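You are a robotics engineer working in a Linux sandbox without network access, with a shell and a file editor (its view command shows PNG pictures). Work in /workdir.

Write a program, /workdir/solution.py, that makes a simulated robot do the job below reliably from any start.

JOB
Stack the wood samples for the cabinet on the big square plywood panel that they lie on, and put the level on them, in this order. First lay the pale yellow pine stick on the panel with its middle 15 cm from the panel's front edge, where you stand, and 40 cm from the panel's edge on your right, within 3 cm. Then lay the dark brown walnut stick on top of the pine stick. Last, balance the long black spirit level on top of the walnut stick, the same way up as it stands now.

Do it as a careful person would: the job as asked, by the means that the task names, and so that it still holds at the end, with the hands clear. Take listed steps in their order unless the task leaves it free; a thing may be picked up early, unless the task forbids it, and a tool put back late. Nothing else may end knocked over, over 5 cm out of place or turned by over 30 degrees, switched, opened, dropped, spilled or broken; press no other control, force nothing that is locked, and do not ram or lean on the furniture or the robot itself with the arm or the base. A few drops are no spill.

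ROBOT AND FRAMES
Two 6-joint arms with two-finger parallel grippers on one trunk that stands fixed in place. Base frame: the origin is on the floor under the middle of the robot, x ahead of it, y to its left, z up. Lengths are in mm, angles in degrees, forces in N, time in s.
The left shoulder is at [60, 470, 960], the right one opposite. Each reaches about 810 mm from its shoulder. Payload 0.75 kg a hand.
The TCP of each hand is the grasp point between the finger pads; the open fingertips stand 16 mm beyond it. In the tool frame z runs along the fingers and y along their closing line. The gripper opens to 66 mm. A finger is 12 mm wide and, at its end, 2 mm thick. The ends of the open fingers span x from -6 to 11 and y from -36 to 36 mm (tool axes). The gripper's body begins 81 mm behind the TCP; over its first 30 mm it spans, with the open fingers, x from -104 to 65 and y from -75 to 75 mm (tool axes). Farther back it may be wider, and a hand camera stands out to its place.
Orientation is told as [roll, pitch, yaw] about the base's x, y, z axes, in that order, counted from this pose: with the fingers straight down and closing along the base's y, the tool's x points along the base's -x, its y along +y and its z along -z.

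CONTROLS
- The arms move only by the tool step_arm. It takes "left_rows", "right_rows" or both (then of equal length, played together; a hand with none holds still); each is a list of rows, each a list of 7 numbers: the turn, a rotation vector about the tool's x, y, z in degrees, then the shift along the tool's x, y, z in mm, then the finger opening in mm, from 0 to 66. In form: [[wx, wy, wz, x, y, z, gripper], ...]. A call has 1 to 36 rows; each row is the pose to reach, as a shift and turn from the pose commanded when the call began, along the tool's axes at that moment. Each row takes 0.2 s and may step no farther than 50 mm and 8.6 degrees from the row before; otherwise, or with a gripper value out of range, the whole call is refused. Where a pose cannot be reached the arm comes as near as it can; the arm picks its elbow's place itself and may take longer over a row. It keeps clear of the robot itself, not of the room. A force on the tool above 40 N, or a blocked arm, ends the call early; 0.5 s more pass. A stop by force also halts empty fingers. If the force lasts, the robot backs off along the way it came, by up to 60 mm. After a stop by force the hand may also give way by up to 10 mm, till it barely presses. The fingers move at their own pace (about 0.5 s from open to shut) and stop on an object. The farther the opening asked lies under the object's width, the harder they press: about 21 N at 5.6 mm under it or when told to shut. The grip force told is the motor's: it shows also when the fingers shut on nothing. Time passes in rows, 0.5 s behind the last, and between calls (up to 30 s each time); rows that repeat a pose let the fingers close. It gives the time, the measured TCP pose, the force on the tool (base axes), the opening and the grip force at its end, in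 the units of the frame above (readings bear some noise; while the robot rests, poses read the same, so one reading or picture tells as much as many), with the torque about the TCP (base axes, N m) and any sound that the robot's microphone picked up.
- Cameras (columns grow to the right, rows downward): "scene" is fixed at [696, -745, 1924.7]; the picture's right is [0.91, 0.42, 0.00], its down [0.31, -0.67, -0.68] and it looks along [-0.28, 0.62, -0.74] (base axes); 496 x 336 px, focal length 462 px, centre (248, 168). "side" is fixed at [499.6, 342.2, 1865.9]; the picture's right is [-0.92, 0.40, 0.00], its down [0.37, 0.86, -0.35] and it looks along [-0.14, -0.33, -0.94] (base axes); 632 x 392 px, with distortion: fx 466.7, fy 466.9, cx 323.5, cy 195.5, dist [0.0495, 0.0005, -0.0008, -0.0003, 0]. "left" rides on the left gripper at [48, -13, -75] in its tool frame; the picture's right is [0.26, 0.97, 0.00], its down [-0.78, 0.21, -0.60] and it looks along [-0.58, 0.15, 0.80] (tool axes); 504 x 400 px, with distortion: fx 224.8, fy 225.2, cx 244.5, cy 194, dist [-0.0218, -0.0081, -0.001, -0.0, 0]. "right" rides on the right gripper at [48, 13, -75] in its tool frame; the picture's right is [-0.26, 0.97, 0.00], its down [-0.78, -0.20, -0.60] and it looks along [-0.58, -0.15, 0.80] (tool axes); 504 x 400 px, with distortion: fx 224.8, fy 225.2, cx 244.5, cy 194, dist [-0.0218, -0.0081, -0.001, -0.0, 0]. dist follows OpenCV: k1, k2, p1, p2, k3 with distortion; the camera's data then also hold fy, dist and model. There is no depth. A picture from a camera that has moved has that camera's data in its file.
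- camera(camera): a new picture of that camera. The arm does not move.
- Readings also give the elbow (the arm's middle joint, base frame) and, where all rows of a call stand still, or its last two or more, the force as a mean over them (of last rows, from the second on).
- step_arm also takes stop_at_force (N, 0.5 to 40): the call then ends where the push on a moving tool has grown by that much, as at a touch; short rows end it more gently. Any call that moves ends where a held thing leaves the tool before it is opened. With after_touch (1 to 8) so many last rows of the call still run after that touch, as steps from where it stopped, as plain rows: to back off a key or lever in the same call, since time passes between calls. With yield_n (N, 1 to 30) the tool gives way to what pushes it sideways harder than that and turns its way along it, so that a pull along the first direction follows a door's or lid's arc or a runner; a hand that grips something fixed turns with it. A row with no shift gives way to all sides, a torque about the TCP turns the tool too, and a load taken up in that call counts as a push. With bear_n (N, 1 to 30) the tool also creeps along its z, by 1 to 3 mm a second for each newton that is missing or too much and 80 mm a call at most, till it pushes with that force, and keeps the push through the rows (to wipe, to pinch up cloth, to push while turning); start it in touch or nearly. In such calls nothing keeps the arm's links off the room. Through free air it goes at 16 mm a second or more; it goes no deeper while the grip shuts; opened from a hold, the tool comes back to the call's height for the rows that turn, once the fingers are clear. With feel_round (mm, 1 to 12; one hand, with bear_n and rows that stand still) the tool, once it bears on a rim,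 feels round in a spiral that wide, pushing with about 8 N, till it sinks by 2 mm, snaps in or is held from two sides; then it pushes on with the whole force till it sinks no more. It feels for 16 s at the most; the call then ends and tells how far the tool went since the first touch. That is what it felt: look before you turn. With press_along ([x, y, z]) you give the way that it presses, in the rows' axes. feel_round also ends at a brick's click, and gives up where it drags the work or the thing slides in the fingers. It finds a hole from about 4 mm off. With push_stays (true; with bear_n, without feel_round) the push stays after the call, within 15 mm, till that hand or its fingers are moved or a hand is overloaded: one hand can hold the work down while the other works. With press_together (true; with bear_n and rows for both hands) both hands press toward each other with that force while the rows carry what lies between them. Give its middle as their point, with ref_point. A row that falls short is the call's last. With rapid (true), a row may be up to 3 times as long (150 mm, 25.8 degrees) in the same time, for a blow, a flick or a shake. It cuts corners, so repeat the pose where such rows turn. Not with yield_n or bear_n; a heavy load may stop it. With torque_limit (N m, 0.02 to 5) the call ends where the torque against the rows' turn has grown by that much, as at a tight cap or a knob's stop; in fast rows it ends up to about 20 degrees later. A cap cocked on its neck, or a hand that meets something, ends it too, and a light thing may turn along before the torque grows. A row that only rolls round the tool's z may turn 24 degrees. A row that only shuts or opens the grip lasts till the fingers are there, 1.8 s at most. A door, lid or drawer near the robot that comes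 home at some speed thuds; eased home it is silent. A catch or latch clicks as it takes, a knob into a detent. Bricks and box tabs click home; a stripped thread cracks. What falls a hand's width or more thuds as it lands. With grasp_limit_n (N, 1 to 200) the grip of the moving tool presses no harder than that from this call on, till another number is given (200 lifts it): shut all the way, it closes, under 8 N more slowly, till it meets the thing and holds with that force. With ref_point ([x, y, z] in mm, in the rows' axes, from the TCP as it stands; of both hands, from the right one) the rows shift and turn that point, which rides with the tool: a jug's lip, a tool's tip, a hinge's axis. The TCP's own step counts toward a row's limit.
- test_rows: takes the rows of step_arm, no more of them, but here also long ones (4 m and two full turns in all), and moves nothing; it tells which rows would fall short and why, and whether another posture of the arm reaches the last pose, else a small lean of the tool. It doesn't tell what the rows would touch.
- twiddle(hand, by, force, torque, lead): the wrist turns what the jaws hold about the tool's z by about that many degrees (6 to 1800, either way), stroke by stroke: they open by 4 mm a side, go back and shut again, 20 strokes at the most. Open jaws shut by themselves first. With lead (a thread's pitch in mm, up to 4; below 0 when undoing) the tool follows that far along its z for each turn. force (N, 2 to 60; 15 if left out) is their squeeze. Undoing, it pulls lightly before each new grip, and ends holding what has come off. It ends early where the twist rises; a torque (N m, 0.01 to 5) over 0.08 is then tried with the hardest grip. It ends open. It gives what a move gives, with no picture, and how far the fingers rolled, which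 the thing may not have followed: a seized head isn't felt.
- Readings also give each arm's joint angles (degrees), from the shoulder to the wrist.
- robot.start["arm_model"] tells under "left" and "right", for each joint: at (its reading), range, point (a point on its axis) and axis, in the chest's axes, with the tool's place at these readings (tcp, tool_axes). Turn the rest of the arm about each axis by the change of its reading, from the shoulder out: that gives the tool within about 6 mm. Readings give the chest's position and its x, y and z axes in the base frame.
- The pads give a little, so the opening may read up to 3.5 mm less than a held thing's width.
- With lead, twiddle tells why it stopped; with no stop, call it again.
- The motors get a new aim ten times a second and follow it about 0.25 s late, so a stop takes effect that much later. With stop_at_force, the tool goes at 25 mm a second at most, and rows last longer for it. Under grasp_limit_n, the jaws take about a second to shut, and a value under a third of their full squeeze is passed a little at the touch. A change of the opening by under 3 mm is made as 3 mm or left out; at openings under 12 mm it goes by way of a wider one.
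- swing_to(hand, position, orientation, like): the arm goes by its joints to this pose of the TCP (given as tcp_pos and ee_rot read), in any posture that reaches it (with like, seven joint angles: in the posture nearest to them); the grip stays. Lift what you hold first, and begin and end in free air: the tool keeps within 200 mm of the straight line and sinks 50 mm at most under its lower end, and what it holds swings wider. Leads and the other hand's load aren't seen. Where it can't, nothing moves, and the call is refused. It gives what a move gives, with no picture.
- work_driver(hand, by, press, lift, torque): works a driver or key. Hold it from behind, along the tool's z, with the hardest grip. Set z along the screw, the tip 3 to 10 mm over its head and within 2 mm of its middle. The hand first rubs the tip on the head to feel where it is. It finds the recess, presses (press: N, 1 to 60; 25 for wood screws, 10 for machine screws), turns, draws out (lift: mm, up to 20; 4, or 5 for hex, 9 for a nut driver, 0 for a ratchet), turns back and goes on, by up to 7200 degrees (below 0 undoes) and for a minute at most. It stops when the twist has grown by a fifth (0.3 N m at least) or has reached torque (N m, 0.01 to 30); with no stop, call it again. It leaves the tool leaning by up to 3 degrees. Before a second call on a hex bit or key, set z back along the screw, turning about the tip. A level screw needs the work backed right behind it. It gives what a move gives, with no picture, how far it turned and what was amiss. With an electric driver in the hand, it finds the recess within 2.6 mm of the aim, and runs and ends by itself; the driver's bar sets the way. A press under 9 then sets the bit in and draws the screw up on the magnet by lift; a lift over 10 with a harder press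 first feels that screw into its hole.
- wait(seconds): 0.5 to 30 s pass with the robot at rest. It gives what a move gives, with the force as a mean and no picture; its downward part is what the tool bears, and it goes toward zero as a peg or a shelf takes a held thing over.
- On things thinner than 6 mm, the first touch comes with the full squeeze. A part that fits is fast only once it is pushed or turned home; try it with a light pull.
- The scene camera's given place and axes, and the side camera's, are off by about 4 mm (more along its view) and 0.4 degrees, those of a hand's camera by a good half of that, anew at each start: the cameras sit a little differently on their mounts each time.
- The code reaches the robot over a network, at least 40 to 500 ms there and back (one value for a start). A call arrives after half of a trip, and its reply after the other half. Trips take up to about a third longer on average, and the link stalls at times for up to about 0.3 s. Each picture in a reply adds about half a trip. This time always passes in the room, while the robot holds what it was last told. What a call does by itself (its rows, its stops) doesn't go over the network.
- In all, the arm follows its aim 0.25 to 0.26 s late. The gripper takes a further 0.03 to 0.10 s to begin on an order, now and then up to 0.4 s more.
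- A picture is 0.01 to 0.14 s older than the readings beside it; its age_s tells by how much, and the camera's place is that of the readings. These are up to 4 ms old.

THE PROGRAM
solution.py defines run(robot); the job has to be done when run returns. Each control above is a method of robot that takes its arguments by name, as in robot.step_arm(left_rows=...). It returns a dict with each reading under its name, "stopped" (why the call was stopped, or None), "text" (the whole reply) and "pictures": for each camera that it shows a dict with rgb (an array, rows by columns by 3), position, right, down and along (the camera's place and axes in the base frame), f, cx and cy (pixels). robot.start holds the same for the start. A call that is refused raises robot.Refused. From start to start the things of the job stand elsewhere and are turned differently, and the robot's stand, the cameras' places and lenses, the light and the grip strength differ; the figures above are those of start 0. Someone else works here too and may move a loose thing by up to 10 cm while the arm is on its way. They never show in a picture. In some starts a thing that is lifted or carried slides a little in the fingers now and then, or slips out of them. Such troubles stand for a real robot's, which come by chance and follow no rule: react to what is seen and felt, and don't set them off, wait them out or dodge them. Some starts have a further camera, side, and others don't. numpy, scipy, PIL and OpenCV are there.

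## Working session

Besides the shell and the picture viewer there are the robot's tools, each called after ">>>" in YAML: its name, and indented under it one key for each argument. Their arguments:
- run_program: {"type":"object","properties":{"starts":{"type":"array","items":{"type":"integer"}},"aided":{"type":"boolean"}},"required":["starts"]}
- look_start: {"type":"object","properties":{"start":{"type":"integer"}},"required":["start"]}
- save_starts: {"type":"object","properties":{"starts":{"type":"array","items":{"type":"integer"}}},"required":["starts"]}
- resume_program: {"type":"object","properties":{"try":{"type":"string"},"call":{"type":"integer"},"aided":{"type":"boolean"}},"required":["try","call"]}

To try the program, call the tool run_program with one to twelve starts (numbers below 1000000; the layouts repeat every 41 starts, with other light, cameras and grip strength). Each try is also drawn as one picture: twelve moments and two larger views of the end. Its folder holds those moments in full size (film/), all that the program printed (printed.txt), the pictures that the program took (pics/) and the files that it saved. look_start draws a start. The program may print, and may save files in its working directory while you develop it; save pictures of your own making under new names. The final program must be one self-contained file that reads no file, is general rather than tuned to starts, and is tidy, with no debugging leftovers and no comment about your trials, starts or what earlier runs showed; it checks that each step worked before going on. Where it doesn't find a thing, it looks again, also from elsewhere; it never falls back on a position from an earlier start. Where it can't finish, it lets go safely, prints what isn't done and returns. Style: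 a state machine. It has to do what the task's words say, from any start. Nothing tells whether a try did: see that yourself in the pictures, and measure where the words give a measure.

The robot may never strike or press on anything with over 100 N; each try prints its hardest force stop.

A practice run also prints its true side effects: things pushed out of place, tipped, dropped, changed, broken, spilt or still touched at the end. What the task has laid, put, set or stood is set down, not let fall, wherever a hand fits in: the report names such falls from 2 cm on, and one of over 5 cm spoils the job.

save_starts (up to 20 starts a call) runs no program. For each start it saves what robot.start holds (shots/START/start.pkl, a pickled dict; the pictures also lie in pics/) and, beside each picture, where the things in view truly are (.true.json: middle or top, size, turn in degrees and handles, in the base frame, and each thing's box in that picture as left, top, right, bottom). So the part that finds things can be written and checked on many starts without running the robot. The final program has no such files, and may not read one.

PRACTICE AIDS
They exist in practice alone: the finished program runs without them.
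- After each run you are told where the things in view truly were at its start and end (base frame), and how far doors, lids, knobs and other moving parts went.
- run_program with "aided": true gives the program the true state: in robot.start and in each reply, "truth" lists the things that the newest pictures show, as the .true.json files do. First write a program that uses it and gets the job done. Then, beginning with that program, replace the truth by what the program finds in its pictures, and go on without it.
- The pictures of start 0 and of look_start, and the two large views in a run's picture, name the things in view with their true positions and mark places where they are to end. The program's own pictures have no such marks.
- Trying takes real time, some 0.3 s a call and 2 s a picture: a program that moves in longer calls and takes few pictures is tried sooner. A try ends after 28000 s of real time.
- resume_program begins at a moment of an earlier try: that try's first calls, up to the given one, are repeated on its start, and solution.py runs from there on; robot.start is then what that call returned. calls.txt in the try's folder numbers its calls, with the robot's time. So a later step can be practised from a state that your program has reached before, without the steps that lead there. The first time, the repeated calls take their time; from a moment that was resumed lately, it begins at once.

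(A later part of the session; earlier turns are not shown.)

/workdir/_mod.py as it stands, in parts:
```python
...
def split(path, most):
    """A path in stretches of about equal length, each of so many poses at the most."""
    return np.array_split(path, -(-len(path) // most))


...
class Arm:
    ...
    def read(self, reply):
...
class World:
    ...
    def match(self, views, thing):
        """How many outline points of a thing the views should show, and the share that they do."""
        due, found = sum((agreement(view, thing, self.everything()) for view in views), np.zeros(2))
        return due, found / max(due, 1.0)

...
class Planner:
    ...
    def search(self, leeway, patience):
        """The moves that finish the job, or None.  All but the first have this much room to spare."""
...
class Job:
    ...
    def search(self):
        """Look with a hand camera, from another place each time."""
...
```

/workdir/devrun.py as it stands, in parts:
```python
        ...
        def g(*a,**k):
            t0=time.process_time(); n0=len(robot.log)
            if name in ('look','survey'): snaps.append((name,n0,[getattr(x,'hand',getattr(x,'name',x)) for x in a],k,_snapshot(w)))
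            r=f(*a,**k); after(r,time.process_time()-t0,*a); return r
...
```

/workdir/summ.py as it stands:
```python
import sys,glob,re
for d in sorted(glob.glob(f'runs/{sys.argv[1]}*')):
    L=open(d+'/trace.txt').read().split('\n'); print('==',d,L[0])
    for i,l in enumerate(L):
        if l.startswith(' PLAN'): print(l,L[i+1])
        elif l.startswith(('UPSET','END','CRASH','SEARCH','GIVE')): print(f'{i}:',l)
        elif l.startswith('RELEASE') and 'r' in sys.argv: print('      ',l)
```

View /workdir/v/a.png

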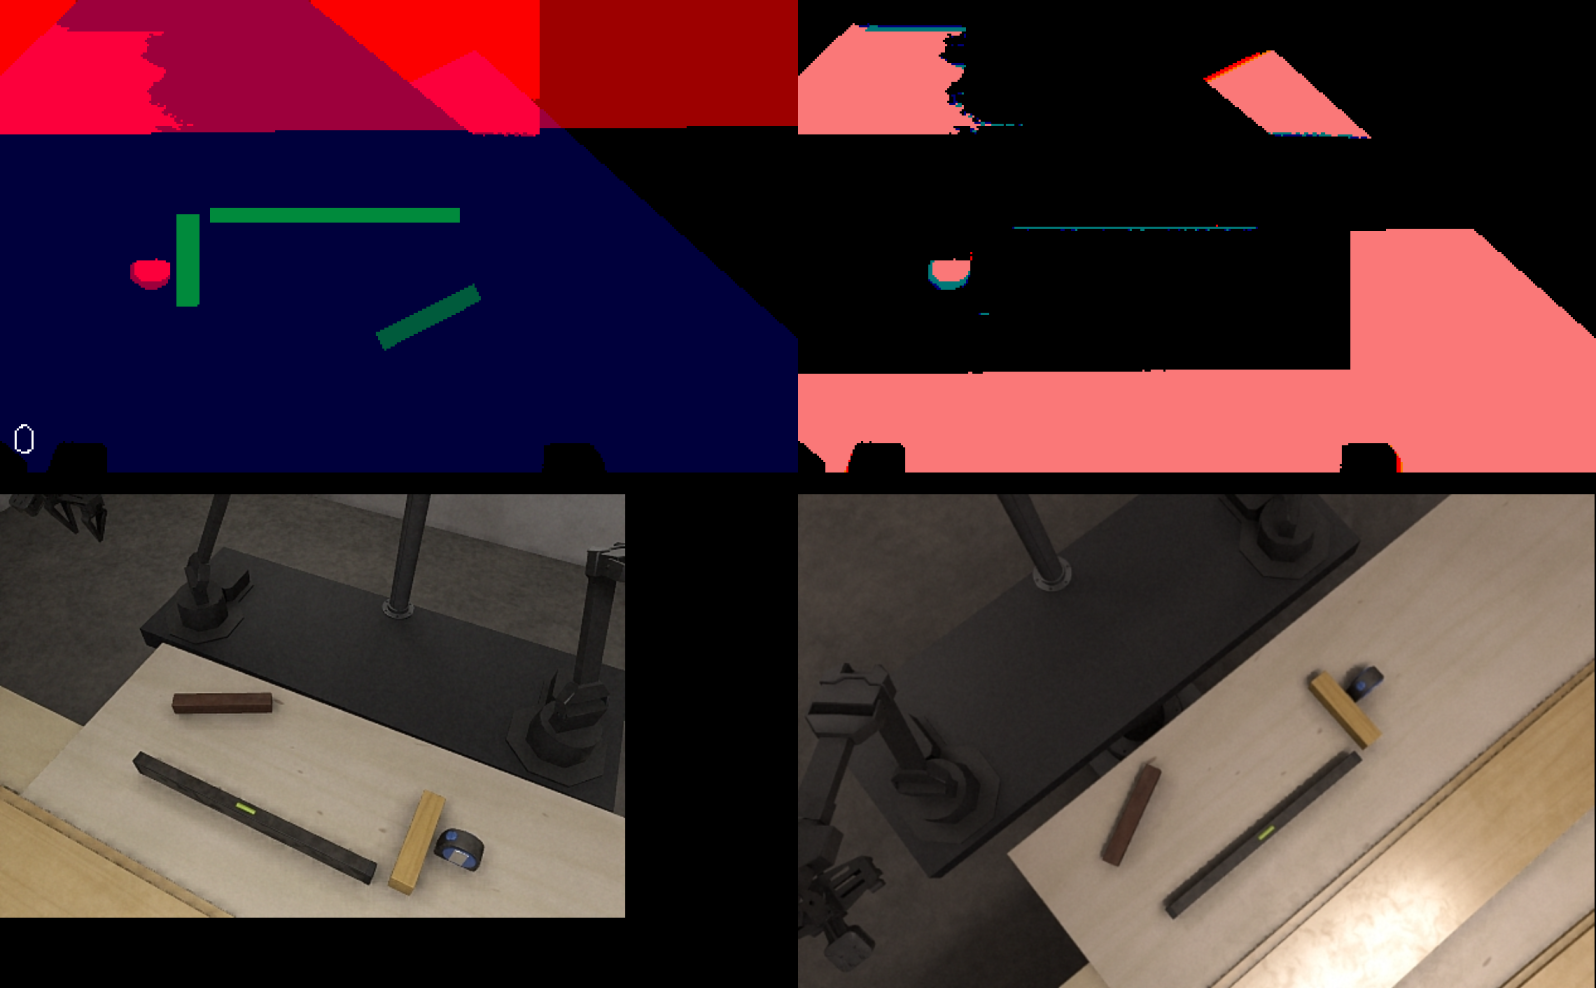

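```bash
cd /workdir && sed -n 272,383p runs/033_start76/trace.txt | sed 's/TRUTH p([^)]*) w([^)]*)/TRUTH/; s/sd \[[^]]*\]//; s/ [wp]([^)]*)//g' | cut -c1-175
```

```text
      off [ 22.7 -33.5  37.9   0.6  -1.8  48.3] in hand [-1.5 -2.0 10.0 -0.3  1.6 -0.2]
UPSET the level slid down to the fingertips
RECOVER [ 22.7 -33.5  37.9   0.6  -1.8  48.3]
   #230 t320 r n3 g0 [509.8, -265.2, 1009.2] [2.8, 1.9, 63.7] F [-16.1, -8.3, -8.5] w 45.8 29.8   
LINE_UP [ 0.1  0.6 36.7 -0.9 -1.2  0.1]
 LOOK[30] 0.9s [] err [ 2.2  2.3 -5.4 -0.4 -4.3  0.7]  l(512,-261,980|64.6)  TRUTH l(511,-261,988|65.0 t91.0)
      off [-0.3  0.4 36.3 -0.8 -1.2  0.2] in hand [-1.7 -1.8 10.5 -0.4  1.7 -0.3]
   #234 t323 r n4 g0 [513.1, -263.8, 992.4] [3.3, 2.7, 63.8] F [6.1, 1.8, 3.2] w 45.8 29.6   
   #235 t324 r n2 g0 [511.3, -265.3, 986.8] [3.6, 3.4, 63.7] F [8.3, 2.1, 2.9] w 45.8 30.2   
 LOOK[31] 0.9s [] err [ 2.1  2.0 -5.4 -0.5 -4.2  0.8]  l(512,-262,957|64.7)  TRUTH l(512,-262,965|65.0 t90.0)
      off [-0.7 -0.7 13.3  0.1  0.2  0.3] in hand [-1.6 -1.5 11.0 -0.5  1.9 -0.4]
SET_DOWN [-0.7 -0.7 13.3  0.1  0.2  0.3]
   #239 t327 r n3 g0 [511.1, -265.0, 982.3] [3.7, 3.5, 63.8] F [7.6, 3.2, 3.6] w 45.8 29.6   
   #240 t329 r n3 g0 [509.7, -264.3, 977.3] [3.8, 3.7, 63.7] F [9.8, 4.2, 2.9] w 45.8 29.7   
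   #241 t330 r n3 g0 [509.9, -264.2, 973.1] [3.8, 3.6, 63.7] F [8.3, 4.3, 3.5] w 45.8 30.1   
   #242 t331 r n3 g0 [509.8, -264.0, 969.3] [3.7, 3.6, 63.6] F [9.9, 3.9, 4.0] w 45.8 30.2   
   #243 t333 r n3 g0 [510.3, -263.8, 967.4] [3.6, 3.5, 63.6] F [7.2, 4.1, 3.7] w 45.8 30.0   
   #244 t334 r n3 g0 [510.5, -263.8, 965.0] [3.5, 3.4, 63.6] F [15.4, 5.8, 11.5] w 45.8 30.1   
RELEASE [ 0.7  0.5 -8.4 -0.0  0.1  0.1]
   #245 t336 r n4 g66 [510.7, -263.8, 963.4] [3.4, 3.4, 63.6] F [10.6, 4.7, 5.9] w 65.8 0.0   
   #246 t337 r n5 g66 [509.1, -264.5, 986.5] [3.9, 4.0, 63.6] F [-13.8, -7.1, -8.1] w 65.8 0.0   
SURVEY 
   #247 t340 r n8 g66 [499.3, -269.6, 1069.1] [4.3, 4.3, 63.8] F [23.7, 10.4, 7.2] w 65.8 0.1   
   #248 t341 r n2 g66 [493.9, -271.5, 1077.8] [4.0, 4.2, 63.3] F [6.2, 2.7, -1.2] w 65.8 0.0   
   #249 t344 r n12 g66 [213.4, -606.2, 1153.3] [2.5, 3.0, -0.3] F [0.6, 0.5, -7.9] w 65.8 0.2   
 SURVEY[32] 0.7s corner True goal [454.8 -82.0] l(511,-260,944|64.9)  TRUTH l(511,-260,944|65.0 t90.0)
PLAN 
 PLAN 1.8s
    level R lift s0 p12 r0 o66/66 (511,-259,64)->(478,-231,15) z42 c1.2
    level R drag s-18 p0 r0 o66/66 (478,-231,15)->(478,-281,0) z0 c0.9
    level R RIGHT+1 s0 p12 r-18 o66/66 (478,-281,0)->(478,-312,0) z0 c1.0
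APPROACH 
   #252 t350 r n13 g66 [509.2, -266.8, 1087.3] [3.1, -9.2, 62.8] F [-24.1, -11.0, -14.1] w 65.8 0.0   
   #253 t352 r n3 g66 [512.8, -258.6, 1034.6] [4.7, -9.7, 63.4] F [20.5, 6.9, 8.9] w 65.8 0.1   
 LOOK[33] 0.7s [] err [ 3.1  0.7 -2.7 -0.8 -3.6  0.6]  l(511,-260,944|64.9)  TRUTH l(511,-260,944|65.0 t90.0)
   #257 t355 r n5 g66 [507.4, -257.8, 981.4] [4.3, -11.1, 63.7] F [22.7, 8.9, 4.0] w 65.8 0.1   
   #258 t356 r n2 g66 [507.6, -259.4, 985.3] [3.9, -11.4, 63.8] F [16.7, 7.6, 1.2] w 65.8 0.0   
 LOOK[34] 0.4s [] err [ 3.5  0.8 -5.5 -0.5 -3.7  1.0]  l(510,-260,944|64.6)  TRUTH l(511,-260,944|65.0 t90.0)
GRASP 
   #260 t358 r n3 g66 [507.3, -263.5, 975.4] [3.3, -10.8, 62.7] F [22.0, 8.5, 3.4] w 65.8 0.0   
   #261 t360 r n4 g66 [506.2, -261.0, 970.6] [3.0, -11.1, 62.9] F [6.3, 1.2, 1.7] w 65.8 0.0   
   #262 t361 r n2 g66 [506.9, -260.4, 967.6] [2.8, -11.4, 62.8] F [9.3, 4.0, 6.6] w 65.8 0.0   
   #263 t362 r n2 g66 [506.2, -259.8, 966.4] [3.2, -11.4, 63.2] F [-2.6, -1.2, 1.5] w 65.8 0.1   
   #264 t363 r n2 g66 [504.9, -261.1, 960.4] [4.0, -10.5, 63.0] F [-10.0, -2.6, -1.4] w 65.8 0.0   
   #265 t365 r n4 g0 [505.2, -261.8, 960.1] [4.1, -10.5, 62.9] F [-7.2, -1.6, -0.2] w 45.8 30.5   
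LIFT [ 22.5 -35.1   0.0   0.5   0.2  49.2]
   #266 t366 r n5 g0 [504.1, -262.2, 992.0] [5.2, -9.3, 62.9] F [-16.1, -6.2, -12.9] w 45.8 29.8   
   #267 t368 r n2 g0 [506.2, -262.2, 997.3] [4.9, -9.5, 62.5] F [3.4, 0.9, -7.5] w 45.8 29.8   
   #268 t369 r n2 g0 [506.3, -262.0, 1002.0] [4.2, -10.0, 62.8] F [17.4, 5.3, -3.8] w 45.8 29.8   
 LOOK[35] 0.7s [] err [ 1.7  1.4 -5.1 -0.5 -3.7  0.6]  l(507,-257,980|64.4)  TRUTH l(507,-257,986|64.0 t90.0)
      off [ 21.5 -31.9  35.8   1.2  -1.0  48.9] in hand [-2.6 -2.2  4.3  0.0  2.1 -0.2]
CARRY [ 21.5 -31.9  35.8   1.2  -1.0  48.9]
   #272 t372 r n3 g0 [504.5, -262.2, 1013.1] [4.5, -9.9, 62.8] F [-2.5, -1.1, -15.1] w 45.8 30.2   
   #273 t374 r n6 g0 [499.7, -253.6, 1014.9] [3.2, -9.4, 48.8] F [24.7, 10.0, 1.8] w 45.8 29.6   
 WATCH 0.2s off [ 18.0 -22.4  48.6   0.5  -1.5  34.7] in hand [-2.6 -2.2  4.3  0.0  2.1 -0.2]  TRUTH l(501,-249,1000|50.0 t91.0)
   #275 t376 r n6 g0 [490.1, -247.5, 1008.3] [3.0, -7.9, 37.1] F [22.9, 10.5, 0.1] w 45.8 30.2   
 WATCH 0.2s off [ 11.1 -14.3  41.9   0.4  -0.5  22.9] in hand [-2.6 -2.2  4.3  0.0  2.1 -0.2]  TRUTH l(491,-243,993|39.0 t91.0)
   #277 t378 r n5 g0 [481.9, -242.0, 1008.1] [2.2, -7.2, 25.9] F [11.3, 6.1, -6.1] w 45.8 30.2   
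 WATCH 0.3s off [ 5.0 -7.3 41.6  0.1 -0.4 11.6] in hand [-2.6 -2.2  4.3  0.0  2.1 -0.2]  TRUTH l(483,-237,994|28.0 t91.0)
   #279 t381 r n6 g0 [475.2, -235.8, 1008.6] [1.5, -6.7, 14.6] F [16.8, 9.5, -3.5] w 45.8 30.0   
 WATCH 0.2s off [ 1.0 -0.4 42.4  0.1 -0.3  0.1] in hand [-2.6 -2.2  4.3  0.0  2.1 -0.2]  TRUTH l(476,-231,995|16.0 t91.0)
LINE_UP [ 1.0 -0.4 42.4  0.1 -0.3  0.1]
 LOOK[36] 0.8s [] err [  1.4  -0.5 -19.4   0.9  -1.2   1.1]  l(489,-234,963|16.7)  TRUTH l(476,-231,995|16.0 t91.0)
      off [ 9.5 -5.2 19.0  2.1  0.3  1.2] in hand [-12.1   2.1  13.3  -0.0   3.6  -0.8]
   #284 t384 r n3 g0 [463.4, -232.1, 1005.3] [-0.7, -6.9, 13.6] F [21.3, 12.8, 1.6] w 45.8 30.0   
 LOOK[37] 0.6s [] err [  1.4   0.8 -20.3   1.1  -0.9   1.1]  l(478,-230,959|15.3)  TRUTH l(465,-227,992|15.0 t93.0)
      off [ 0.9  2.0 15.1  0.2  0.5 -0.2] in hand [-13.9   1.8  12.6  -0.0   3.4  -0.8]
SET_DOWN [ 0.9  2.0 15.1  0.2  0.5 -0.2]
   #288 t387 r n3 g0 [461.6, -233.0, 1001.2] [-0.7, -6.9, 13.7] F [20.9, 12.6, 1.5] w 45.8 29.8   
   #289 t388 r n3 g0 [462.3, -233.3, 999.2] [-0.6, -7.1, 13.6] F [19.1, 12.2, 1.1] w 45.8 29.6   
   #290 t390 r n3 g0 [463.3, -234.9, 997.0] [-0.6, -7.3, 13.6] F [16.3, 10.9, 1.5] w 45.8 30.2   
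   #291 t391 r n3 g0 [463.2, -234.9, 993.4] [-0.6, -7.3, 13.6] F [16.1, 10.8, 0.8] w 45.8 29.7   
   #292 t393 r n3 g0 [463.1, -235.2, 990.6] [-0.5, -7.5, 13.6] F [15.2, 10.8, 0.7] w 45.8 29.9   
   #293 t394 r n3 g0 [462.9, -235.6, 987.5] [-0.5, -7.5, 13.7] F [16.2, 10.7, 0.3] w 45.8 29.5   
   #294 t395 r n3 g0 [463.1, -235.3, 985.4] [-0.4, -7.7, 13.7] F [13.2, 8.3, 0.8] w 45.8 30.0   
   #295 t396 r n3 g0 [463.3, -235.1, 983.2] [-0.4, -7.9, 13.7] F [11.3, 7.7, 1.2] w 45.8 30.0   
   #296 t398 r n3 g0 [463.1, -235.3, 979.8] [-0.3, -8.0, 13.7] F [10.7, 6.3, 1.8] w 45.8 29.8   
   #297 t399 r n3 g0 [463.1, -235.3, 976.8] [-0.3, -8.2, 13.8] F [9.6, 6.0, 1.5] w 45.8 30.2   
   #298 t400 r n3 g0 [463.1, -235.3, 974.3] [-0.2, -8.4, 13.8] F [9.4, 5.8, 2.0] w 45.8 30.3   
   #299 t402 r n3 g0 [463.0, -235.2, 971.7] [-0.2, -8.5, 13.8] F [8.6, 5.2, 2.3] w 45.8 30.2   
UPSET the level did not come to rest on its place
RECOVER [  0.4  -0.2 -18.0   0.7  -1.1   0.1]
   #300 t404 r n6 g0 [462.8, -236.6, 1021.7] [-0.9, -6.6, 13.5] F [-3.9, -0.6, -13.7] w 45.8 29.9   
   #301 t405 r n3 g0 [464.2, -236.1, 1037.3] [-0.4, -8.1, 13.6] F [-0.4, -1.3, -14.3] w 45.8 30.2   
   #302 t407 r n6 g0 [472.0, -244.7, 1038.5] [0.0, -8.3, 28.5] F [-3.4, -0.6, -10.7] w 45.8 30.1   
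 WATCH 0.3s off [  9.5  31.6  48.7   0.2  -1.3 -34.5] in hand [-13.9   1.8  12.6  -0.0   3.4  -0.8]  TRUTH l(474,-240,1024|30.0 t93.0)
   #304 t409 r n5 g0 [482.9, -256.7, 1045.4] [-0.3, -9.6, 39.8] F [-14.2, -6.1, -9.8] w 45.8 29.5   
 WATCH 0.2s off [  5.1  18.1  55.8  -0.5  -2.4 -23.3] in hand [-13.9   1.8  12.6  -0.0   3.4  -0.8]  TRUTH l(485,-252,1031|41.0 t94.0)
   #306 t412 r n6 g0 [492.7, -262.7, 1032.2] [0.0, -7.3, 51.6] F [-21.7, -8.1, -14.3] w 45.8 30.1   
 WATCH 0.3s off [  4.1   9.9  42.2   0.0  -0.1 -11.4] in hand [-13.9   1.8  12.6  -0.0   3.4  -0.8]  TRUTH l(494,-259,1017|53.0 t94.0)
   #308 t414 r n5 g0 [502.7, -272.8, 1031.4] [0.4, -7.3, 63.1] F [-22.5, -8.2, -14.8] w 45.8 29.8   
 WATCH 0.2s off [-0.3 -0.6 41.4  0.1 -0.0  0.1] in hand [-13.9   1.8  12.6  -0.0   3.4  -0.8]  TRUTH l(504,-269,1016|64.0 t94.0)
   #310 t416 r n3 g0 [504.8, -271.5, 1018.1] [0.0, -7.8, 63.0] F [6.2, 2.9, 5.3] w 45.8 30.1   
LINE_UP [ 2.2 -2.0 28.3 -0.3 -0.6 -0.1]
 LOOK[38] 1.0s [] err [  0.1  -0.8 -16.9   1.5  -0.8  -0.4]  l(509,-266,976|63.4)  TRUTH l(506,-268,1001|64.0 t94.0)
      off [-6.5 -0.4 32.5  0.1 -0.5 -1.5] in hand [-8.0  0.7 10.5  0.1  3.2 -0.8]
   #314 t419 r n3 g0 [507.7, -267.4, 1002.6] [0.1, -7.5, 64.2] F [2.9, 0.0, 3.4] w 45.8 29.7   
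   #315 t420 r n2 g0 [507.0, -265.8, 998.6] [0.0, -6.8, 64.7] F [-5.4, -2.6, -2.7] w 45.8 29.8   
 LOOK[39] 1.1s [] err [  0.1  -1.0 -16.2   1.3  -0.8  -0.3]  l(511,-261,959|65.2)  TRUTH l(508,-262,983|66.0 t94.0)
      off [-0.8 -0.1 15.0 -0.2  0.5  0.3] in hand [-7.4  0.7 10.4  0.0  3.2 -0.8]
SET_DOWN [-0.8 -0.1 15.0 -0.2  0.5  0.3]
   #319 t423 r n3 g0 [507.7, -264.6, 996.1] [-0.1, -6.8, 64.8] F [5.5, 2.2, 3.8] w 45.8 30.2   
   #320 t425 r n3 g0 [507.0, -264.9, 990.9] [0.0, -6.7, 64.7] F [6.6, 2.8, 3.2] w 45.8 30.3   
   #321 t426 r n3 g0 [507.0, -265.1, 987.8] [-0.1, -6.8, 64.7] F [5.8, 2.2, 3.3] w 45.8 29.8   
   #322 t427 r n3 g0 [507.1, -264.8, 984.9] [-0.1, -6.9, 64.7] F [5.1, 1.6, 4.0] w 45.8 29.7   
   #323 t429 r n3 g0 [507.3, -264.9, 981.2] [-0.2, -6.9, 64.7] F [4.2, 2.0, 3.0] w 45.8 29.8   
   #324 t430 r n3 g0 [507.1, -264.8, 977.5] [-0.2, -6.9, 64.7] F [3.7, 1.7, 4.2] w 45.8 30.1   
   #325 t431 r n3 g0 [507.4, -264.8, 973.7] [-0.3, -7.0, 64.7] F [2.2, 0.5, 3.5] w 45.8 29.7   
   #326 t433 r n3 g0 [508.0, -264.5, 970.8] [-0.4, -7.1, 64.7] F [4.8, 1.8, 5.7] w 45.8 29.8   
   #327 t434 r n3 g0 [507.6, -264.8, 966.7] [-0.4, -7.1, 64.6] F [4.7, 1.4, 3.7] w 45.8 30.7   
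UPSET the level did not come to rest on its place
RECOVER [  0.5  -0.3 -16.9  -0.5   0.1   0.2]
```

```bash
cd /workdir && for s in 81 80 74 79; do python summ.py 033_start$s | grep -v SEARCH | cut -c1-150 | head -42; done
```

```text
== runs/033_start81 cameras ['scene', 'side']
 PLAN 1.5s     pine L lift s0 p24 r0 o66/66 (436,200,0)->(405,14,-90) z42 c1.5
 PLAN 0.8s     walnut R lift s0 p34 r0 o62/62 (327,-149,152)->(406,14,89) z88 c1.6
 PLAN 0.6s     level L drag s-206 p18 r14 o66/54 (584,3,-85)->(461,165,-44) z0 c1.3
 PLAN 0.6s     level L lift s-18 p34 r0 o54/54 (458,161,-45)->(406,15,-90) z118 c1.6
179: UPSET test: toppled
 PLAN 1.4s     level L lift s0 p0 r0 o66/66 (462,171,-44)->(286,163,-89) z117 c1.4
214: UPSET the left arm stopped: stopped in row 5 (left hand): the held thing left the tool; the commanded pose is now the measured one
 PLAN 1.5s     level L lift s0 p12 r0 o66/66 (463,173,-44)->(286,163,-89) z117 c1.9
 PLAN 1.6s     level L RIGHT+1 s0 p12 r-18 o66/66 (289,160,-90)->(259,160,-90) z0 c1.0
 PLAN 0.8s     level L lift s0 p34 r0 o54/54 (265,147,-89)->(406,15,-90) z118 c1.5
360: UPSET test: toppled
423: GIVE_UP 
424: END moves 8 upsets 3
== runs/033_start80 cameras ['scene', 'side']
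 PLAN 3.9s     level L drag s-36 p24 r-14 o66/54 (512,65,37)->(471,169,0) z0 c1.6
 PLAN 2.2s     pine L lift s-18 p24 r0 o66/66 (365,252,0)->(450,18,-29) z87 c1.6
 PLAN 1.2s     walnut R drag s0 p0 r0 o62/62 (370,-200,57)->(334,-132,90) z0 c1.0
 PLAN 0.5s     walnut L lift s-36 p34 r0 o62/62 (333,-127,-89)->(451,17,-29) z87 c1.8
 PLAN 0.8s     level L lift s-18 p34 r0 o54/54 (472,167,0)->(446,19,-29) z118 c1.6
227: UPSET test: toppled
 PLAN 1.8s     level L lift s0 p12 r0 o66/66 (475,168,1)->(365,268,75) z117 c1.5
 PLAN 1.4s     level L RIGHT+1 s18 p0 r-18 o66/66 (365,265,-104)->(335,273,-104) z0 c1.2
 PLAN 1.3s     walnut L lift s-36 p34 r0 o62/62 (444,-26,-22)->(506,119,-29) z42 c1.6
 PLAN 0.9s     pine L lift s-18 p34 r0 o66/66 (449,-24,-24)->(450,18,-50) z42 c1.6
 PLAN 1.0s     walnut L lift s0 p34 r0 o62/62 (508,117,-28)->(453,18,-51) z87 c1.4
 PLAN 1.1s     level L lift s0 p34 r0 o54/54 (334,273,-103)->(454,18,-51) z117 c1.7
525: UPSET test: toppled
 PLAN 1.4s     level L lift s0 p0 r0 o66/66 (342,271,-103)->(330,217,-89) z42 c1.1
554: UPSET the left arm stopped: stopped in row 3 (left hand): the held thing left the tool; the commanded pose is now the measured one
 PLAN 1.4s     level L lift s0 p12 r0 o66/66 (344,271,-103)->(330,217,-89) z42 c1.1
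588: UPSET the left arm stopped: stopped in row 6 (left hand): the held thing left the tool; the commanded pose is now the measured one
 PLAN 1.2s     level L RIGHT+1 s-18 p0 r-18 o66/66 (332,236,-92)->(302,237,-92) z0 c1.1
 PLAN 3.5s     
 PLAN 1.3s     level L lift s-18 p0 r0 o66/66 (269,664,89)->(466,619,30) z116 c1.5
679: UPSET the level is not in the fingers
 PLAN 3.2s     
 PLAN 1.5s     level L lift s18 p0 r0 o66/66 (269,665,89)->(466,619,30) z117 c1.5
716: UPSET the level is not in the fingers
 PLAN 2.7s     
 PLAN 1.3s     level L lift s-18 p12 r0 o66/66 (269,665,89)->(466,619,30) z117 c1.6
757: UPSET the level is not in the fingers
 PLAN 2.2s     
 PLAN 0.9s     level L lift s18 p12 r0 o66/66 (270,665,89)->(466,619,30) z117 c1.6
796: UPSET the level is not in the fingers
 PLAN 3.4s     
 PLAN 1.0s     level L lift s0 p0 r0 o66/66 (270,665,89)->(466,619,30) z116 c1.6
835: UPSET the level is not in the fingers
 PLAN 3.2s     
 PLAN 1.3s     level L lift s0 p24 r0 o66/66 (269,665,89)->(466,619,30) z116 c1.6
873: UPSET the level is not in the fingers
 PLAN 2.4s     
 PLAN 2.3s     
 PLAN 1.8s     level L lift s18 p0 r0 o66/66 (271,665,-89)->(330,217,-89) z42 c1.5
921: UPSET the level is not in the fingers
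 PLAN 2.4s     level L lift s-18 p0 r0 o66/66 (271,664,-89)->(330,217,-89) z42 c1.6
== runs/033_start74 cameras ['scene', 'side']
 PLAN 1.4s     walnut R drag s0 p0 r0 o62/62 (404,-171,-13)->(392,-277,-14) z0 c0.9
 PLAN 0.9s     pine L lift s-36 p34 r0 o66/66 (355,132,0)->(404,-126,-70) z42 c2.0
 PLAN 1.0s     walnut R lift s0 p0 r0 o62/62 (393,-278,-15)->(404,-131,-69) z87 c1.2
 PLAN 0.7s     level R drag s-118 p0 r-28 o66/54 (600,-161,106)->(533,-325,90) z0 c1.8
 PLAN 1.0s     level R lift s0 p12 r0 o54/54 (530,-320,90)->(400,-128,109) z118 c1.3
212: UPSET test: toppled
 PLAN 1.9s     level R drag s0 p0 r0 o66/66 (521,-332,89)->(429,-376,30) z0 c1.1
240: UPSET the level is not in the fingers
 PLAN 1.7s     level R drag s-18 p0 r0 o66/66 (521,-332,89)->(429,-376,30) z0 c1.1
273: UPSET the right arm stopped: stopped in row 5 (right hand): the held thing left the tool; the commanded pose is now the measured one
 PLAN 1.3s     level R RIGHT+1 s-18 p12 r-18 o66/66 (456,-362,48)->(479,-382,48) z0 c1.6
297: UPSET the level is not in the fingers
 PLAN 1.9s     level R drag s18 p0 r0 o66/66 (486,-385,50)->(429,-376,30) z0 c1.0
 PLAN 1.6s     level R RIGHT+1 s0 p12 r-18 o66/66 (424,-372,29)->(439,-399,29) z0 c1.0
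 PLAN 0.7s     level R lift s0 p24 r0 o54/54 (454,-408,28)->(400,-128,109) z118 c1.4
416: UPSET test: toppled
 PLAN 1.8s     level R RIGHT-1 s18 p12 r18 o66/66 (469,-423,27)->(455,-396,27) z0 c1.1
 PLAN 0.9s     level R lift s-18 p12 r0 o54/54 (443,-410,30)->(389,-108,107) z118 c1.5
524: END moves 13 upsets 5
== runs/033_start79 cameras ['scene', 'side']
 PLAN 1.5s     pine L lift s0 p24 r0 o66/66 (382,249,0)->(405,18,-90) z42 c1.5
 PLAN 1.0s     walnut R lift s0 p34 r0 o62/62 (439,-193,46)->(406,16,90) z88 c1.6
 PLAN 0.9s     level R drag s-206 p18 r-14 o66/54 (605,-20,87)->(497,-81,90) z0 c1.3
 PLAN 0.8s     level R lift s-36 p34 r0 o54/54 (497,-86,90)->(408,17,90) z118 c1.7
173: UPSET test: toppled
 PLAN 1.3s     level R drag s-206 p0 r0 o66/66 (478,-87,91)->(428,-231,45) z0 c1.1
 PLAN 1.4s     level R RIGHT+1 s0 p12 r-18 o66/66 (431,-228,46)->(453,-249,46) z0 c1.0
233: UPSET the level is not in the fingers
 PLAN 1.6s     level R RIGHT+1 s-18 p12 r-18 o66/66 (443,-237,46)->(465,-258,46) z0 c1.2
257: UPSET the level is not in the fingers
 PLAN 1.5s     level R RIGHT+1 s-36 p12 r-18 o66/66 (459,-250,46)->(481,-271,46) z0 c1.3
284: UPSET the level is not in the fingers
 PLAN 1.8s     level R lift s0 p0 r0 o66/66 (474,-261,48)->(429,-331,0) z42 c1.1
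317: UPSET the level slid down to the fingertips
 PLAN 1.3s     level R drag s-18 p0 r0 o66/66 (474,-257,46)->(428,-231,15) z0 c1.0
 PLAN 1.2s     level R RIGHT+1 s-18 p0 r-18 o66/66 (429,-232,16)->(437,-262,16) z0 c1.1
 PLAN 0.9s     level R lift s-18 p34 r0 o54/54 (435,-265,24)->(408,17,90) z118 c1.9
459: UPSET test: toppled
 PLAN 1.6s     level R RIGHT+1 s-18 p0 r-18 o66/66 (430,-252,27)->(444,-280,27) z0 c1.1
 PLAN 0.9s     level R lift s-36 p34 r0 o54/54 (444,-287,33)->(408,17,90) z118 c2.0
531: UPSET the right arm stopped: stopped in row 6 (right hand): the held thing left the tool; the commanded pose is now the measured one
 PLAN 0.6s     level R lift s-18 p34 r0 o54/54 (441,-289,32)->(408,17,90) z118 c2.0
591: END moves 15 upsets 7
```

```bash
cd /workdir && cat > tr.sh <<'E'
#!/bin/bash
# tr.sh RUN from to : compact trace
sed -n $2,$3p runs/$1/trace.txt | sed -E 's/ sd \[[^]]*\]//; s/ (w|p|l)\([-0-9,|.]*\)//g; s/ 0\.[0-9]s//; s/stopped in row.*hand\)://; s/ +/ /g' | cut -c1-${4:-170}
E
chmod +x tr.sh; grep -n "TRUTH" runs/033_start80/trace.txt | sed -E 's/^([0-9]+):.*TRUTH/\1/' | awk '$1>220 && $1<370' | uniq -f1 | cut -c1-130; echo; grep -n "TRUTH" runs/033_start74/trace.txt | sed -E 's/^([0-9]+):.*TRUTH/\1/' | awk '$1>200' | uniq -f1 | cut -c1-130 | head -24
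```

```text
234 p(453,-26,955|-25.0 t0.0) w(448,-27,993|157.0 t0.0) l(478,167,944|2.0 t90.0)
259 p(453,-26,955|-25.0 t0.0) w(448,-27,993|157.0 t0.0) l(477,167,1059|2.0 t90.0)
263 p(453,-26,955|-25.0 t0.0) w(448,-27,993|157.0 t0.0) l(459,181,1043|16.0 t92.0)
266 p(453,-26,955|-25.0 t0.0) w(448,-27,993|157.0 t0.0) l(438,198,1052|31.0 t91.0)
269 p(453,-26,955|-25.0 t0.0) w(448,-27,993|157.0 t0.0) l(417,215,1062|46.0 t89.0)
271 p(453,-26,955|-25.0 t0.0) w(448,-27,993|157.0 t0.0) l(396,235,1062|60.0 t89.0)
273 p(453,-26,955|-25.0 t0.0) w(448,-27,993|157.0 t0.0) l(375,255,1061|76.0 t89.0)
280 p(453,-26,955|-25.0 t0.0) w(448,-27,993|157.0 t0.0) l(370,263,957|76.0 t90.0)
295 p(453,-26,955|-25.0 t0.0) w(448,-27,993|157.0 t0.0) l(370,263,944|76.0 t90.0)
343 p(453,-26,955|-25.0 t0.0) w(448,-27,993|157.0 t0.0) l(339,271,955|76.0 t0.0)

219 p(405,-134,955|-70.0 t0.0) w(401,-132,993|-70.0 t0.0) l(522,-336,944|89.0 t90.0)
281 p(405,-134,955|-70.0 t0.0) w(401,-132,993|-70.0 t0.0) l(457,-366,944|48.0 t90.0)
305 p(405,-134,955|-70.0 t0.0) w(401,-132,993|-70.0 t0.0) l(487,-389,944|50.0 t90.0)
338 p(405,-134,955|-70.0 t0.0) w(401,-132,993|-70.0 t0.0) l(424,-377,944|29.0 t90.0)
390 p(405,-134,955|-70.0 t0.0) w(401,-132,993|-70.0 t0.0) l(455,-412,955|29.0 t0.0)
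423 p(405,-134,955|-70.0 t0.0) w(401,-132,993|-70.0 t0.0) l(469,-427,944|28.0 t90.0)
470 p(405,-134,955|-70.0 t0.0) w(391,-112,993|-73.0 t0.0) l(443,-414,955|30.0 t0.0)
490 p(405,-134,955|-70.0 t0.0) w(391,-112,993|-73.0 t0.0) l(442,-414,1077|32.0 t1.0)
494 p(405,-134,955|-70.0 t0.0) w(391,-112,993|-73.0 t0.0) l(430,-353,1086|46.0 t2.0)
496 p(405,-134,955|-70.0 t0.0) w(391,-112,993|-73.0 t0.0) l(422,-297,1074|61.0 t1.0)
498 p(405,-134,955|-70.0 t0.0) w(391,-112,993|-73.0 t0.0) l(415,-247,1073|73.0 t2.0)
500 p(405,-134,955|-70.0 t0.0) w(391,-112,993|-73.0 t0.0) l(408,-203,1073|84.0 t3.0)
502 p(405,-134,955|-70.0 t0.0) w(391,-112,993|-73.0 t0.0) l(400,-157,1074|96.0 t3.0)
504 p(405,-134,955|-70.0 t0.0) w(391,-112,993|-73.0 t0.0) l(391,-115,1073|108.0 t4.0)
510 p(405,-134,955|-70.0 t0.0) w(390,-112,993|-73.0 t0.0) l(390,-108,1032|107.0 t2.0)
523 p(405,-133,955|-70.0 t0.0) w(391,-112,993|-73.0 t0.0) l(389,-108,1031|106.0 t0.0)
```

```bash
cd /workdir && ./tr.sh 033_start79 222 234; ./tr.sh 033_start79 247 258;  ./tr.sh 033_start74 230 241; ./tr.sh 033_start74 288 298
```

```text
APPROACH 
 #183 t284 r n13 g66 [414.9, -211.1, 1083.6] [-16.0, -8.9, 44.7] F [-11.8, -11.5, -6.1] w 65.8 0.1 
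 #184 t285 r n3 g66 [418.1, -205.9, 1038.7] [-16.2, -10.6, 45.0] F [2.5, 2.0, 6.7] w 65.8 0.0 
 LOOK[23] 1.2s [] err [-5.7 -0.9 -4.3 -0.7 -2.7 5.3] TRUTH p(406,17,955|-90.0 t0.0) w(409,18,993|-89.0 t0.0) l(432,-228,944|46.0 t90.0)
 #188 t289 r n5 g66 [425.9, -215.8, 988.5] [-15.9, -10.6, 44.9] F [0.4, 2.1, 7.4] w 65.8 0.2 
 LOOK[24] [] err [-5.3 -2.0 -6.2 -0.7 -3.0 5.5] TRUTH p(406,17,955|-90.0 t0.0) w(409,18,993|-89.0 t0.0) l(432,-228,944|46.0 t90.0)
 #190 t291 r n2 g66 [424.8, -218.1, 983.7] [-15.7, -9.4, 43.3] F [-11.3, -8.9, -4.7] w 65.8 0.0 
 #191 t292 r n2 g66 [427.1, -216.5, 988.4] [-15.7, -9.7, 43.3] F [-11.9, -8.4, -5.5] w 65.8 0.1 
GRASP 
 #192 t294 r n3 g66 [429.9, -218.6, 978.5] [-15.6, -10.3, 43.5] F [1.5, 2.5, 5.9] w 65.8 0.0 
 #193 t296 r n5 g66 [432.7, -222.2, 964.4] [-15.6, -9.9, 43.5] F [-0.1, 1.0, 5.4] w 65.8 0.1 
 #194 t298 r n4 g0 [432.4, -220.0, 970.7] [-15.7, -10.9, 43.8] F [-2.3, 0.7, 11.6] w 0.0 14.7 
UPSET the level is not in the fingers
 level R RIGHT+1 s-18 p12 r-18 o66/66 (443,-237,46)->(465,-258,46) z0 c1.2
APPROACH 
 #205 t324 r n12 g66 [412.4, -235.4, 1080.8] [-15.7, -9.1, 45.2] F [-9.7, -9.6, -5.5] w 66.0 0.0 
 #206 t325 r n3 g66 [416.4, -229.2, 1040.9] [-15.9, -10.5, 46.2] F [1.8, 0.8, 6.9] w 66.0 0.1 
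 LOOK[27] 1.2s [] err [-3.0 2.0 -3.2 -1.2 -2.3 4.9] TRUTH p(406,17,955|-90.0 t0.0) w(409,18,993|-89.0 t0.0) l(443,-238,944|47.0 t90.0)
 #210 t329 r n5 g66 [424.7, -242.6, 985.5] [-16.0, -10.7, 45.5] F [0.6, 1.3, 6.3] w 66.0 0.0 
 LOOK[28] [] err [-3.2 -0.4 -5.7 -1.1 -2.7 5.2] TRUTH p(406,17,955|-90.0 t0.0) w(409,18,993|-89.0 t0.0) l(443,-238,944|47.0 t90.0)
GRASP 
 #212 t332 r n3 g66 [427.3, -244.9, 975.3] [-15.7, -10.2, 44.2] F [-0.6, 1.2, 5.4] w 66.0 0.1 
 #213 t333 r n4 g66 [430.3, -245.8, 964.0] [-15.7, -10.3, 44.2] F [1.2, 1.8, 6.7] w 66.0 0.0 
 #214 t335 r n4 g0 [432.1, -244.2, 970.5] [-15.9, -11.7, 44.2] F [-3.9, -0.6, 11.3] w 0.0 16.1 
UPSET the level is not in the fingers
 #185 t273 r n3 g66 [525.0, -330.9, 1024.0] [0.7, 5.6, 91.3] F [25.1, 8.4, 6.8] w 66.1 0.1 
 LOOK[23] 1.1s [] err [ 0.8 5.1 -14.8 6.3 2.0 -2.3] TRUTH p(405,-134,955|-70.0 t0.0) w(401,-132,993|-70.0 t0.0) l(522,-336,944|89.0 t90.0)
 #189 t277 r n3 g66 [519.3, -338.2, 998.3] [-1.9, 6.3, 91.4] F [22.7, 7.7, 5.0] w 66.1 0.1 
 LOOK[24] [] err [ 1.6 6.2 -16.6 6.7 2.1 -2.3] TRUTH p(405,-134,955|-70.0 t0.0) w(401,-132,993|-70.0 t0.0) l(522,-336,944|89.0 t90.0)
GRASP 
 #191 t279 r n3 g66 [518.1, -340.6, 985.2] [-2.1, 6.8, 91.3] F [22.9, 6.6, 3.2] w 66.1 0.2 
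 #192 t280 r n4 g66 [519.0, -339.9, 980.1] [-2.6, 6.6, 91.3] F [13.4, 4.2, 1.6] w 66.1 0.2 
 #193 t281 r n2 g66 [519.1, -338.9, 978.1] [-2.7, 6.6, 91.5] F [9.9, 1.3, 2.8] w 66.1 0.0 
 #194 t283 r n2 g66 [518.4, -338.3, 976.9] [-2.6, 6.5, 91.5] F [5.7, 2.7, 3.1] w 66.1 0.0 
 #195 t284 r n2 g66 [517.0, -340.0, 975.1] [-1.9, 6.9, 91.7] F [-18.8, -5.8, -4.1] w 66.1 0.0 
 #196 t286 r n4 g0 [517.5, -340.2, 975.0] [-2.0, 6.9, 91.7] F [-3.9, -1.0, 1.4] w 0.0 24.5 
UPSET the level is not in the fingers
APPROACH 
 #234 t365 r n10 g66 [422.4, -349.7, 1089.0] [-23.7, -6.5, 54.5] F [-11.8, -7.7, -6.5] w 66.1 0.0 
 #235 t367 r n4 g66 [431.0, -347.1, 1043.6] [-24.4, -7.4, 55.2] F [1.0, 0.4, 7.3] w 66.1 0.0 
 LOOK[31] 1.2s [] err [ -7.3 -9.0 -11.4 7.0 1.3 -2.5] TRUTH p(405,-134,955|-70.0 t0.0) w(401,-132,993|-70.0 t0.0) l(457,-366,944|48.0 t90.0)
 #239 t371 r n5 g66 [441.5, -358.8, 994.4] [-23.5, -6.7, 55.1] F [0.8, 2.3, 6.9] w 66.1 0.0 
 LOOK[32] [] err [ -6.9 -9.8 -11.9 6.8 1.2 -2.6] TRUTH p(405,-134,955|-70.0 t0.0) w(401,-132,993|-70.0 t0.0) l(457,-366,944|48.0 t90.0)
GRASP 
 #241 t373 r n3 g66 [444.8, -358.6, 979.6] [-23.5, -6.5, 55.4] F [0.8, 1.7, 6.9] w 66.1 0.0 
 #242 t374 r n4 g66 [446.8, -360.7, 969.1] [-23.5, -6.9, 55.9] F [1.2, 1.8, 6.7] w 66.1 0.0 
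 #243 t376 r n4 g0 [447.3, -360.6, 969.2] [-23.5, -6.9, 56.1] F [0.2, 0.5, 5.8] w 0.0 25.2 
UPSET the level is not in the fingers
```

```bash
cd /workdir && cat > t36.py <<'E'
import glob,re,sys
for d in sorted(glob.glob(f'runs/{sys.argv[1]}*')):
    L=open(d+'/trace.txt').read().split('\n')
    for i,l in enumerate(L):
        if l.startswith(' PLAN') and 'RIGHT' in L[i+1]:
            j=i+1
            while j<len(L) and not L[j].startswith(('INSPECT','GIVE','END')): j+=1
            seg=L[i:j]; g=[x for x in seg if re.match(r'\s+#',x) and ' g0 ' in x]
            err=[re.search(r'err (\[.*?\])',x).group(1) for x in seg if 'LOOK' in x]
            w=lambda x: re.search(r' w (\S+ \S+)',x).group(1)
            F=lambda x: re.search(r'F \[.*?, .*?, (.*?)\]',x).group(1)
            z=lambda x: re.search(r'\[.*?, .*?, (.*?)\]',x).group(1)
            rel=[k for k,x in enumerate(seg) if x.startswith('RELEASE')]
            tr=lambda xs:[re.search(r', (\S+)\] tilt (\S+)',x).groups() for x in xs if x.strip().startswith('true')]
            before=tr(seg[:rel[0]])[-1:] if rel else ''; after=tr(seg[rel[0]:])[:2] if rel else ''
            res=[re.search(r'TRUTH.*l\(.* t(.*?)\)',x).group(1) for x in L[j:j+12] if 'TRUTH' in x and 'l(' in x.split('TRUTH')[1]][:1]
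            print(d[9:],' '.join(L[i+1].split()[1:6]),'err',re.sub(' +',' ',err[-1]) if err else '', *(('z',z(g[0]),'w',w(g[0]),'F',F(g[0]),'->',w(g[-1]),'F',F(g[-1])) if g else ()),before,after,'=>',res,[x[6:40] for x in seg if x.startswith('UPSET')] or '')
E
python t36.py 033 | tr -d "'" | cut -c1-210
```

```text
start133 L RIGHT-1 s0 p0 r18 err [-9.8 3.0 -0.6 -3.2 -1.3 1.2] z 960.8 w 50.0 32.9 F 16.1 -> 47.5 31.6 F 11.1 [(958.0, 19)] [(957.0, 12), (955.0, 0)] => [0.0] 
start133 L RIGHT-1 s-18 p12 r18 err [-10.1 1.3 -3.3 -3.0 -1.9 0.7] z 964.2 w 49.4 33.0 F 0.8 -> 47.5 26.1 F 11.9 [(957.0, 16)] [(957.0, 9), (955.0, 0)] => [0.0] 
start71 R RIGHT-1 s0 p12 r18 err [-11.4 0.1 5.7 1.4 -0.2 -1.6] z 955.8 w 50.0 26.0 F 12.1 -> 47.0 23.3 F 20.7 [(958.0, 19)] [(957.0, 11), (955.0, 0)] => [0.0] 
start71 R RIGHT+1 s0 p0 r-18 err [-14.7 0.3 -1.5 2.0 0.6 -1.0] z 960.0 w 49.9 25.9 F 14.1 -> 47.5 25.0 F 10.1 [(957.0, 17)] [(957.0, 12), (955.0, 0)] => [0.0] 
start72 L RIGHT+1 s0 p0 r-18 err [-3.4 10.2 -3.3 1.7 1.6 -3.8] z 959.6 w 50.0 20.9 F 4.5 -> 47.4 20.5 F 11.3 [(959.0, 17)] [(957.0, 11), (955.0, 0)] => [0.0] 
start72 L RIGHT-1 s0 p12 r18 err [-5.5 8.8 4.5 2.3 1.9 -3.5] z 955.7 w 50.0 21.2 F 10.4 -> 47.0 19.0 F 18.0 [(961.0, 18)] [(957.0, 9), (955.0, 0)] => [0.0] 
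start74 R RIGHT+1 s-18 p12 r-18 err [ -6.9 -9.8 -11.9 6.8 1.2 -2.6] z 969.2 w 0.0 25.2 F 5.8 -> 0.0 25.2 F 5.8   => [90.0] [the level is not in the fingers]
start74 R RIGHT+1 s0 p12 r-18 err [-8.9 -0.3 -5.6 5.6 1.9 -3.9] z 963.6 w 49.6 31.9 F 7.2 -> 46.2 27.8 F 9.0 [(958.0, 25)] [(957.0, 10), (955.0, 0)] => [0.0] 
start74 R RIGHT-1 s18 p12 r18 err [-0.8 3.5 0.9 4.8 -0.2 -3.8] z 954.7 w 49.3 31.5 F 7.0 -> 45.9 27.8 F 19.9 [(958.0, 23)] [(957.0, 10), (955.0, 0)] => [0.0] 
start77 R RIGHT-1 s-36 p12 r18 err [-5.6 -1.5 3.2 0.3 0.5 -1.1] z 956.7 w 50.2 33.5 F 5.5 -> 46.1 27.1 F 13.7 [(958.0, 25)] [(957.0, 15), (955.0, 0)] => [0.0] 
start78 R RIGHT-1 s-36 p12 r18 err [ 3.3 -9.7 6.4 2.5 0.5 1.2] z 953.5 w 50.2 25.9 F 8.5 -> 46.3 20.8 F 16.6 [(958.0, 23)] [(957.0, 13), (955.0, 0)] => [0.0] 
start78 R RIGHT-1 s-36 p12 r18 err [ 3.4 -9.4 6.5 2.5 0.5 0.9] z 955.5 w 49.5 25.8 F 4.9 -> 46.6 23.7 F 15.6 [(958.0, 20)] [(957.0, 11), (955.0, 0)] => [0.0] 
start79 R RIGHT+1 s0 p12 r-18 err [-5.3 -2.0 -6.2 -0.7 -3.0 5.5] z 970.7 w 0.0 14.7 F 11.6 -> 0.0 14.7 F 11.6   => [90.0] [the level is not in the fingers]
start79 R RIGHT+1 s-18 p12 r-18 err [-3.2 -0.4 -5.7 -1.1 -2.7 5.2] z 970.5 w 0.0 16.1 F 11.3 -> 0.0 16.1 F 11.3   => [90.0] [the level is not in the fingers]
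start79 R RIGHT+1 s-36 p12 r-18 err [-2.0 0.1 -5.0 -1.1 -2.4 5.3] z 970.3 w 0.0 16.4 F 12.8 -> 0.0 16.4 F 12.8   => [90.0] [the level is not in the fingers]
start79 R RIGHT+1 s-18 p0 r-18 err [-7.7 1.0 -1.6 0.7 -0.1 4.5] z 960.6 w 48.9 20.7 F 5.6 -> 45.8 18.8 F 12.3 [(958.0, 27)] [(956.0, 7), (955.0, 0)] => [0.0] 
start79 R RIGHT+1 s-18 p0 r-18 err [-1.0 3.7 -2.3 -0.4 -0.5 4.8] z 957.9 w 49.7 21.5 F 1.9 -> 45.9 18.5 F 12.1 [(958.0, 27)] [(957.0, 14), (955.0, 0)] => [0.0] 
start80 L RIGHT+1 s18 p0 r-18 err [-3.8 9.2 1.8 0.4 -0.2 2.0] z 957.9 w 49.3 31.7 F 7.1 -> 46.9 30.4 F 9.7 [(958.0, 18)] [(957.0, 12), (955.0, 0)] => [0.0] 
start80 L RIGHT+1 s-18 p0 r-18 err [-5.3 9.9 1.5 0.3 0.2 2.1] z 957.5 w 49.3 32.1 F 2.0 -> 46.9 30.5 F 10.9 [(958.0, 18)] [(928.0, 60), (15.0, 90)] => [90.0] 
start81 L RIGHT+1 s0 p12 r-18 err [-3.3 -0.1 -7.2 2.3 -1.4 -0.1] z 967.0 w 48.5 24.9 F 2.8 -> 46.9 21.2 F 9.0 [(957.0, 15)] [(955.0, 0), (955.0, 0)] => [0.0] 
```

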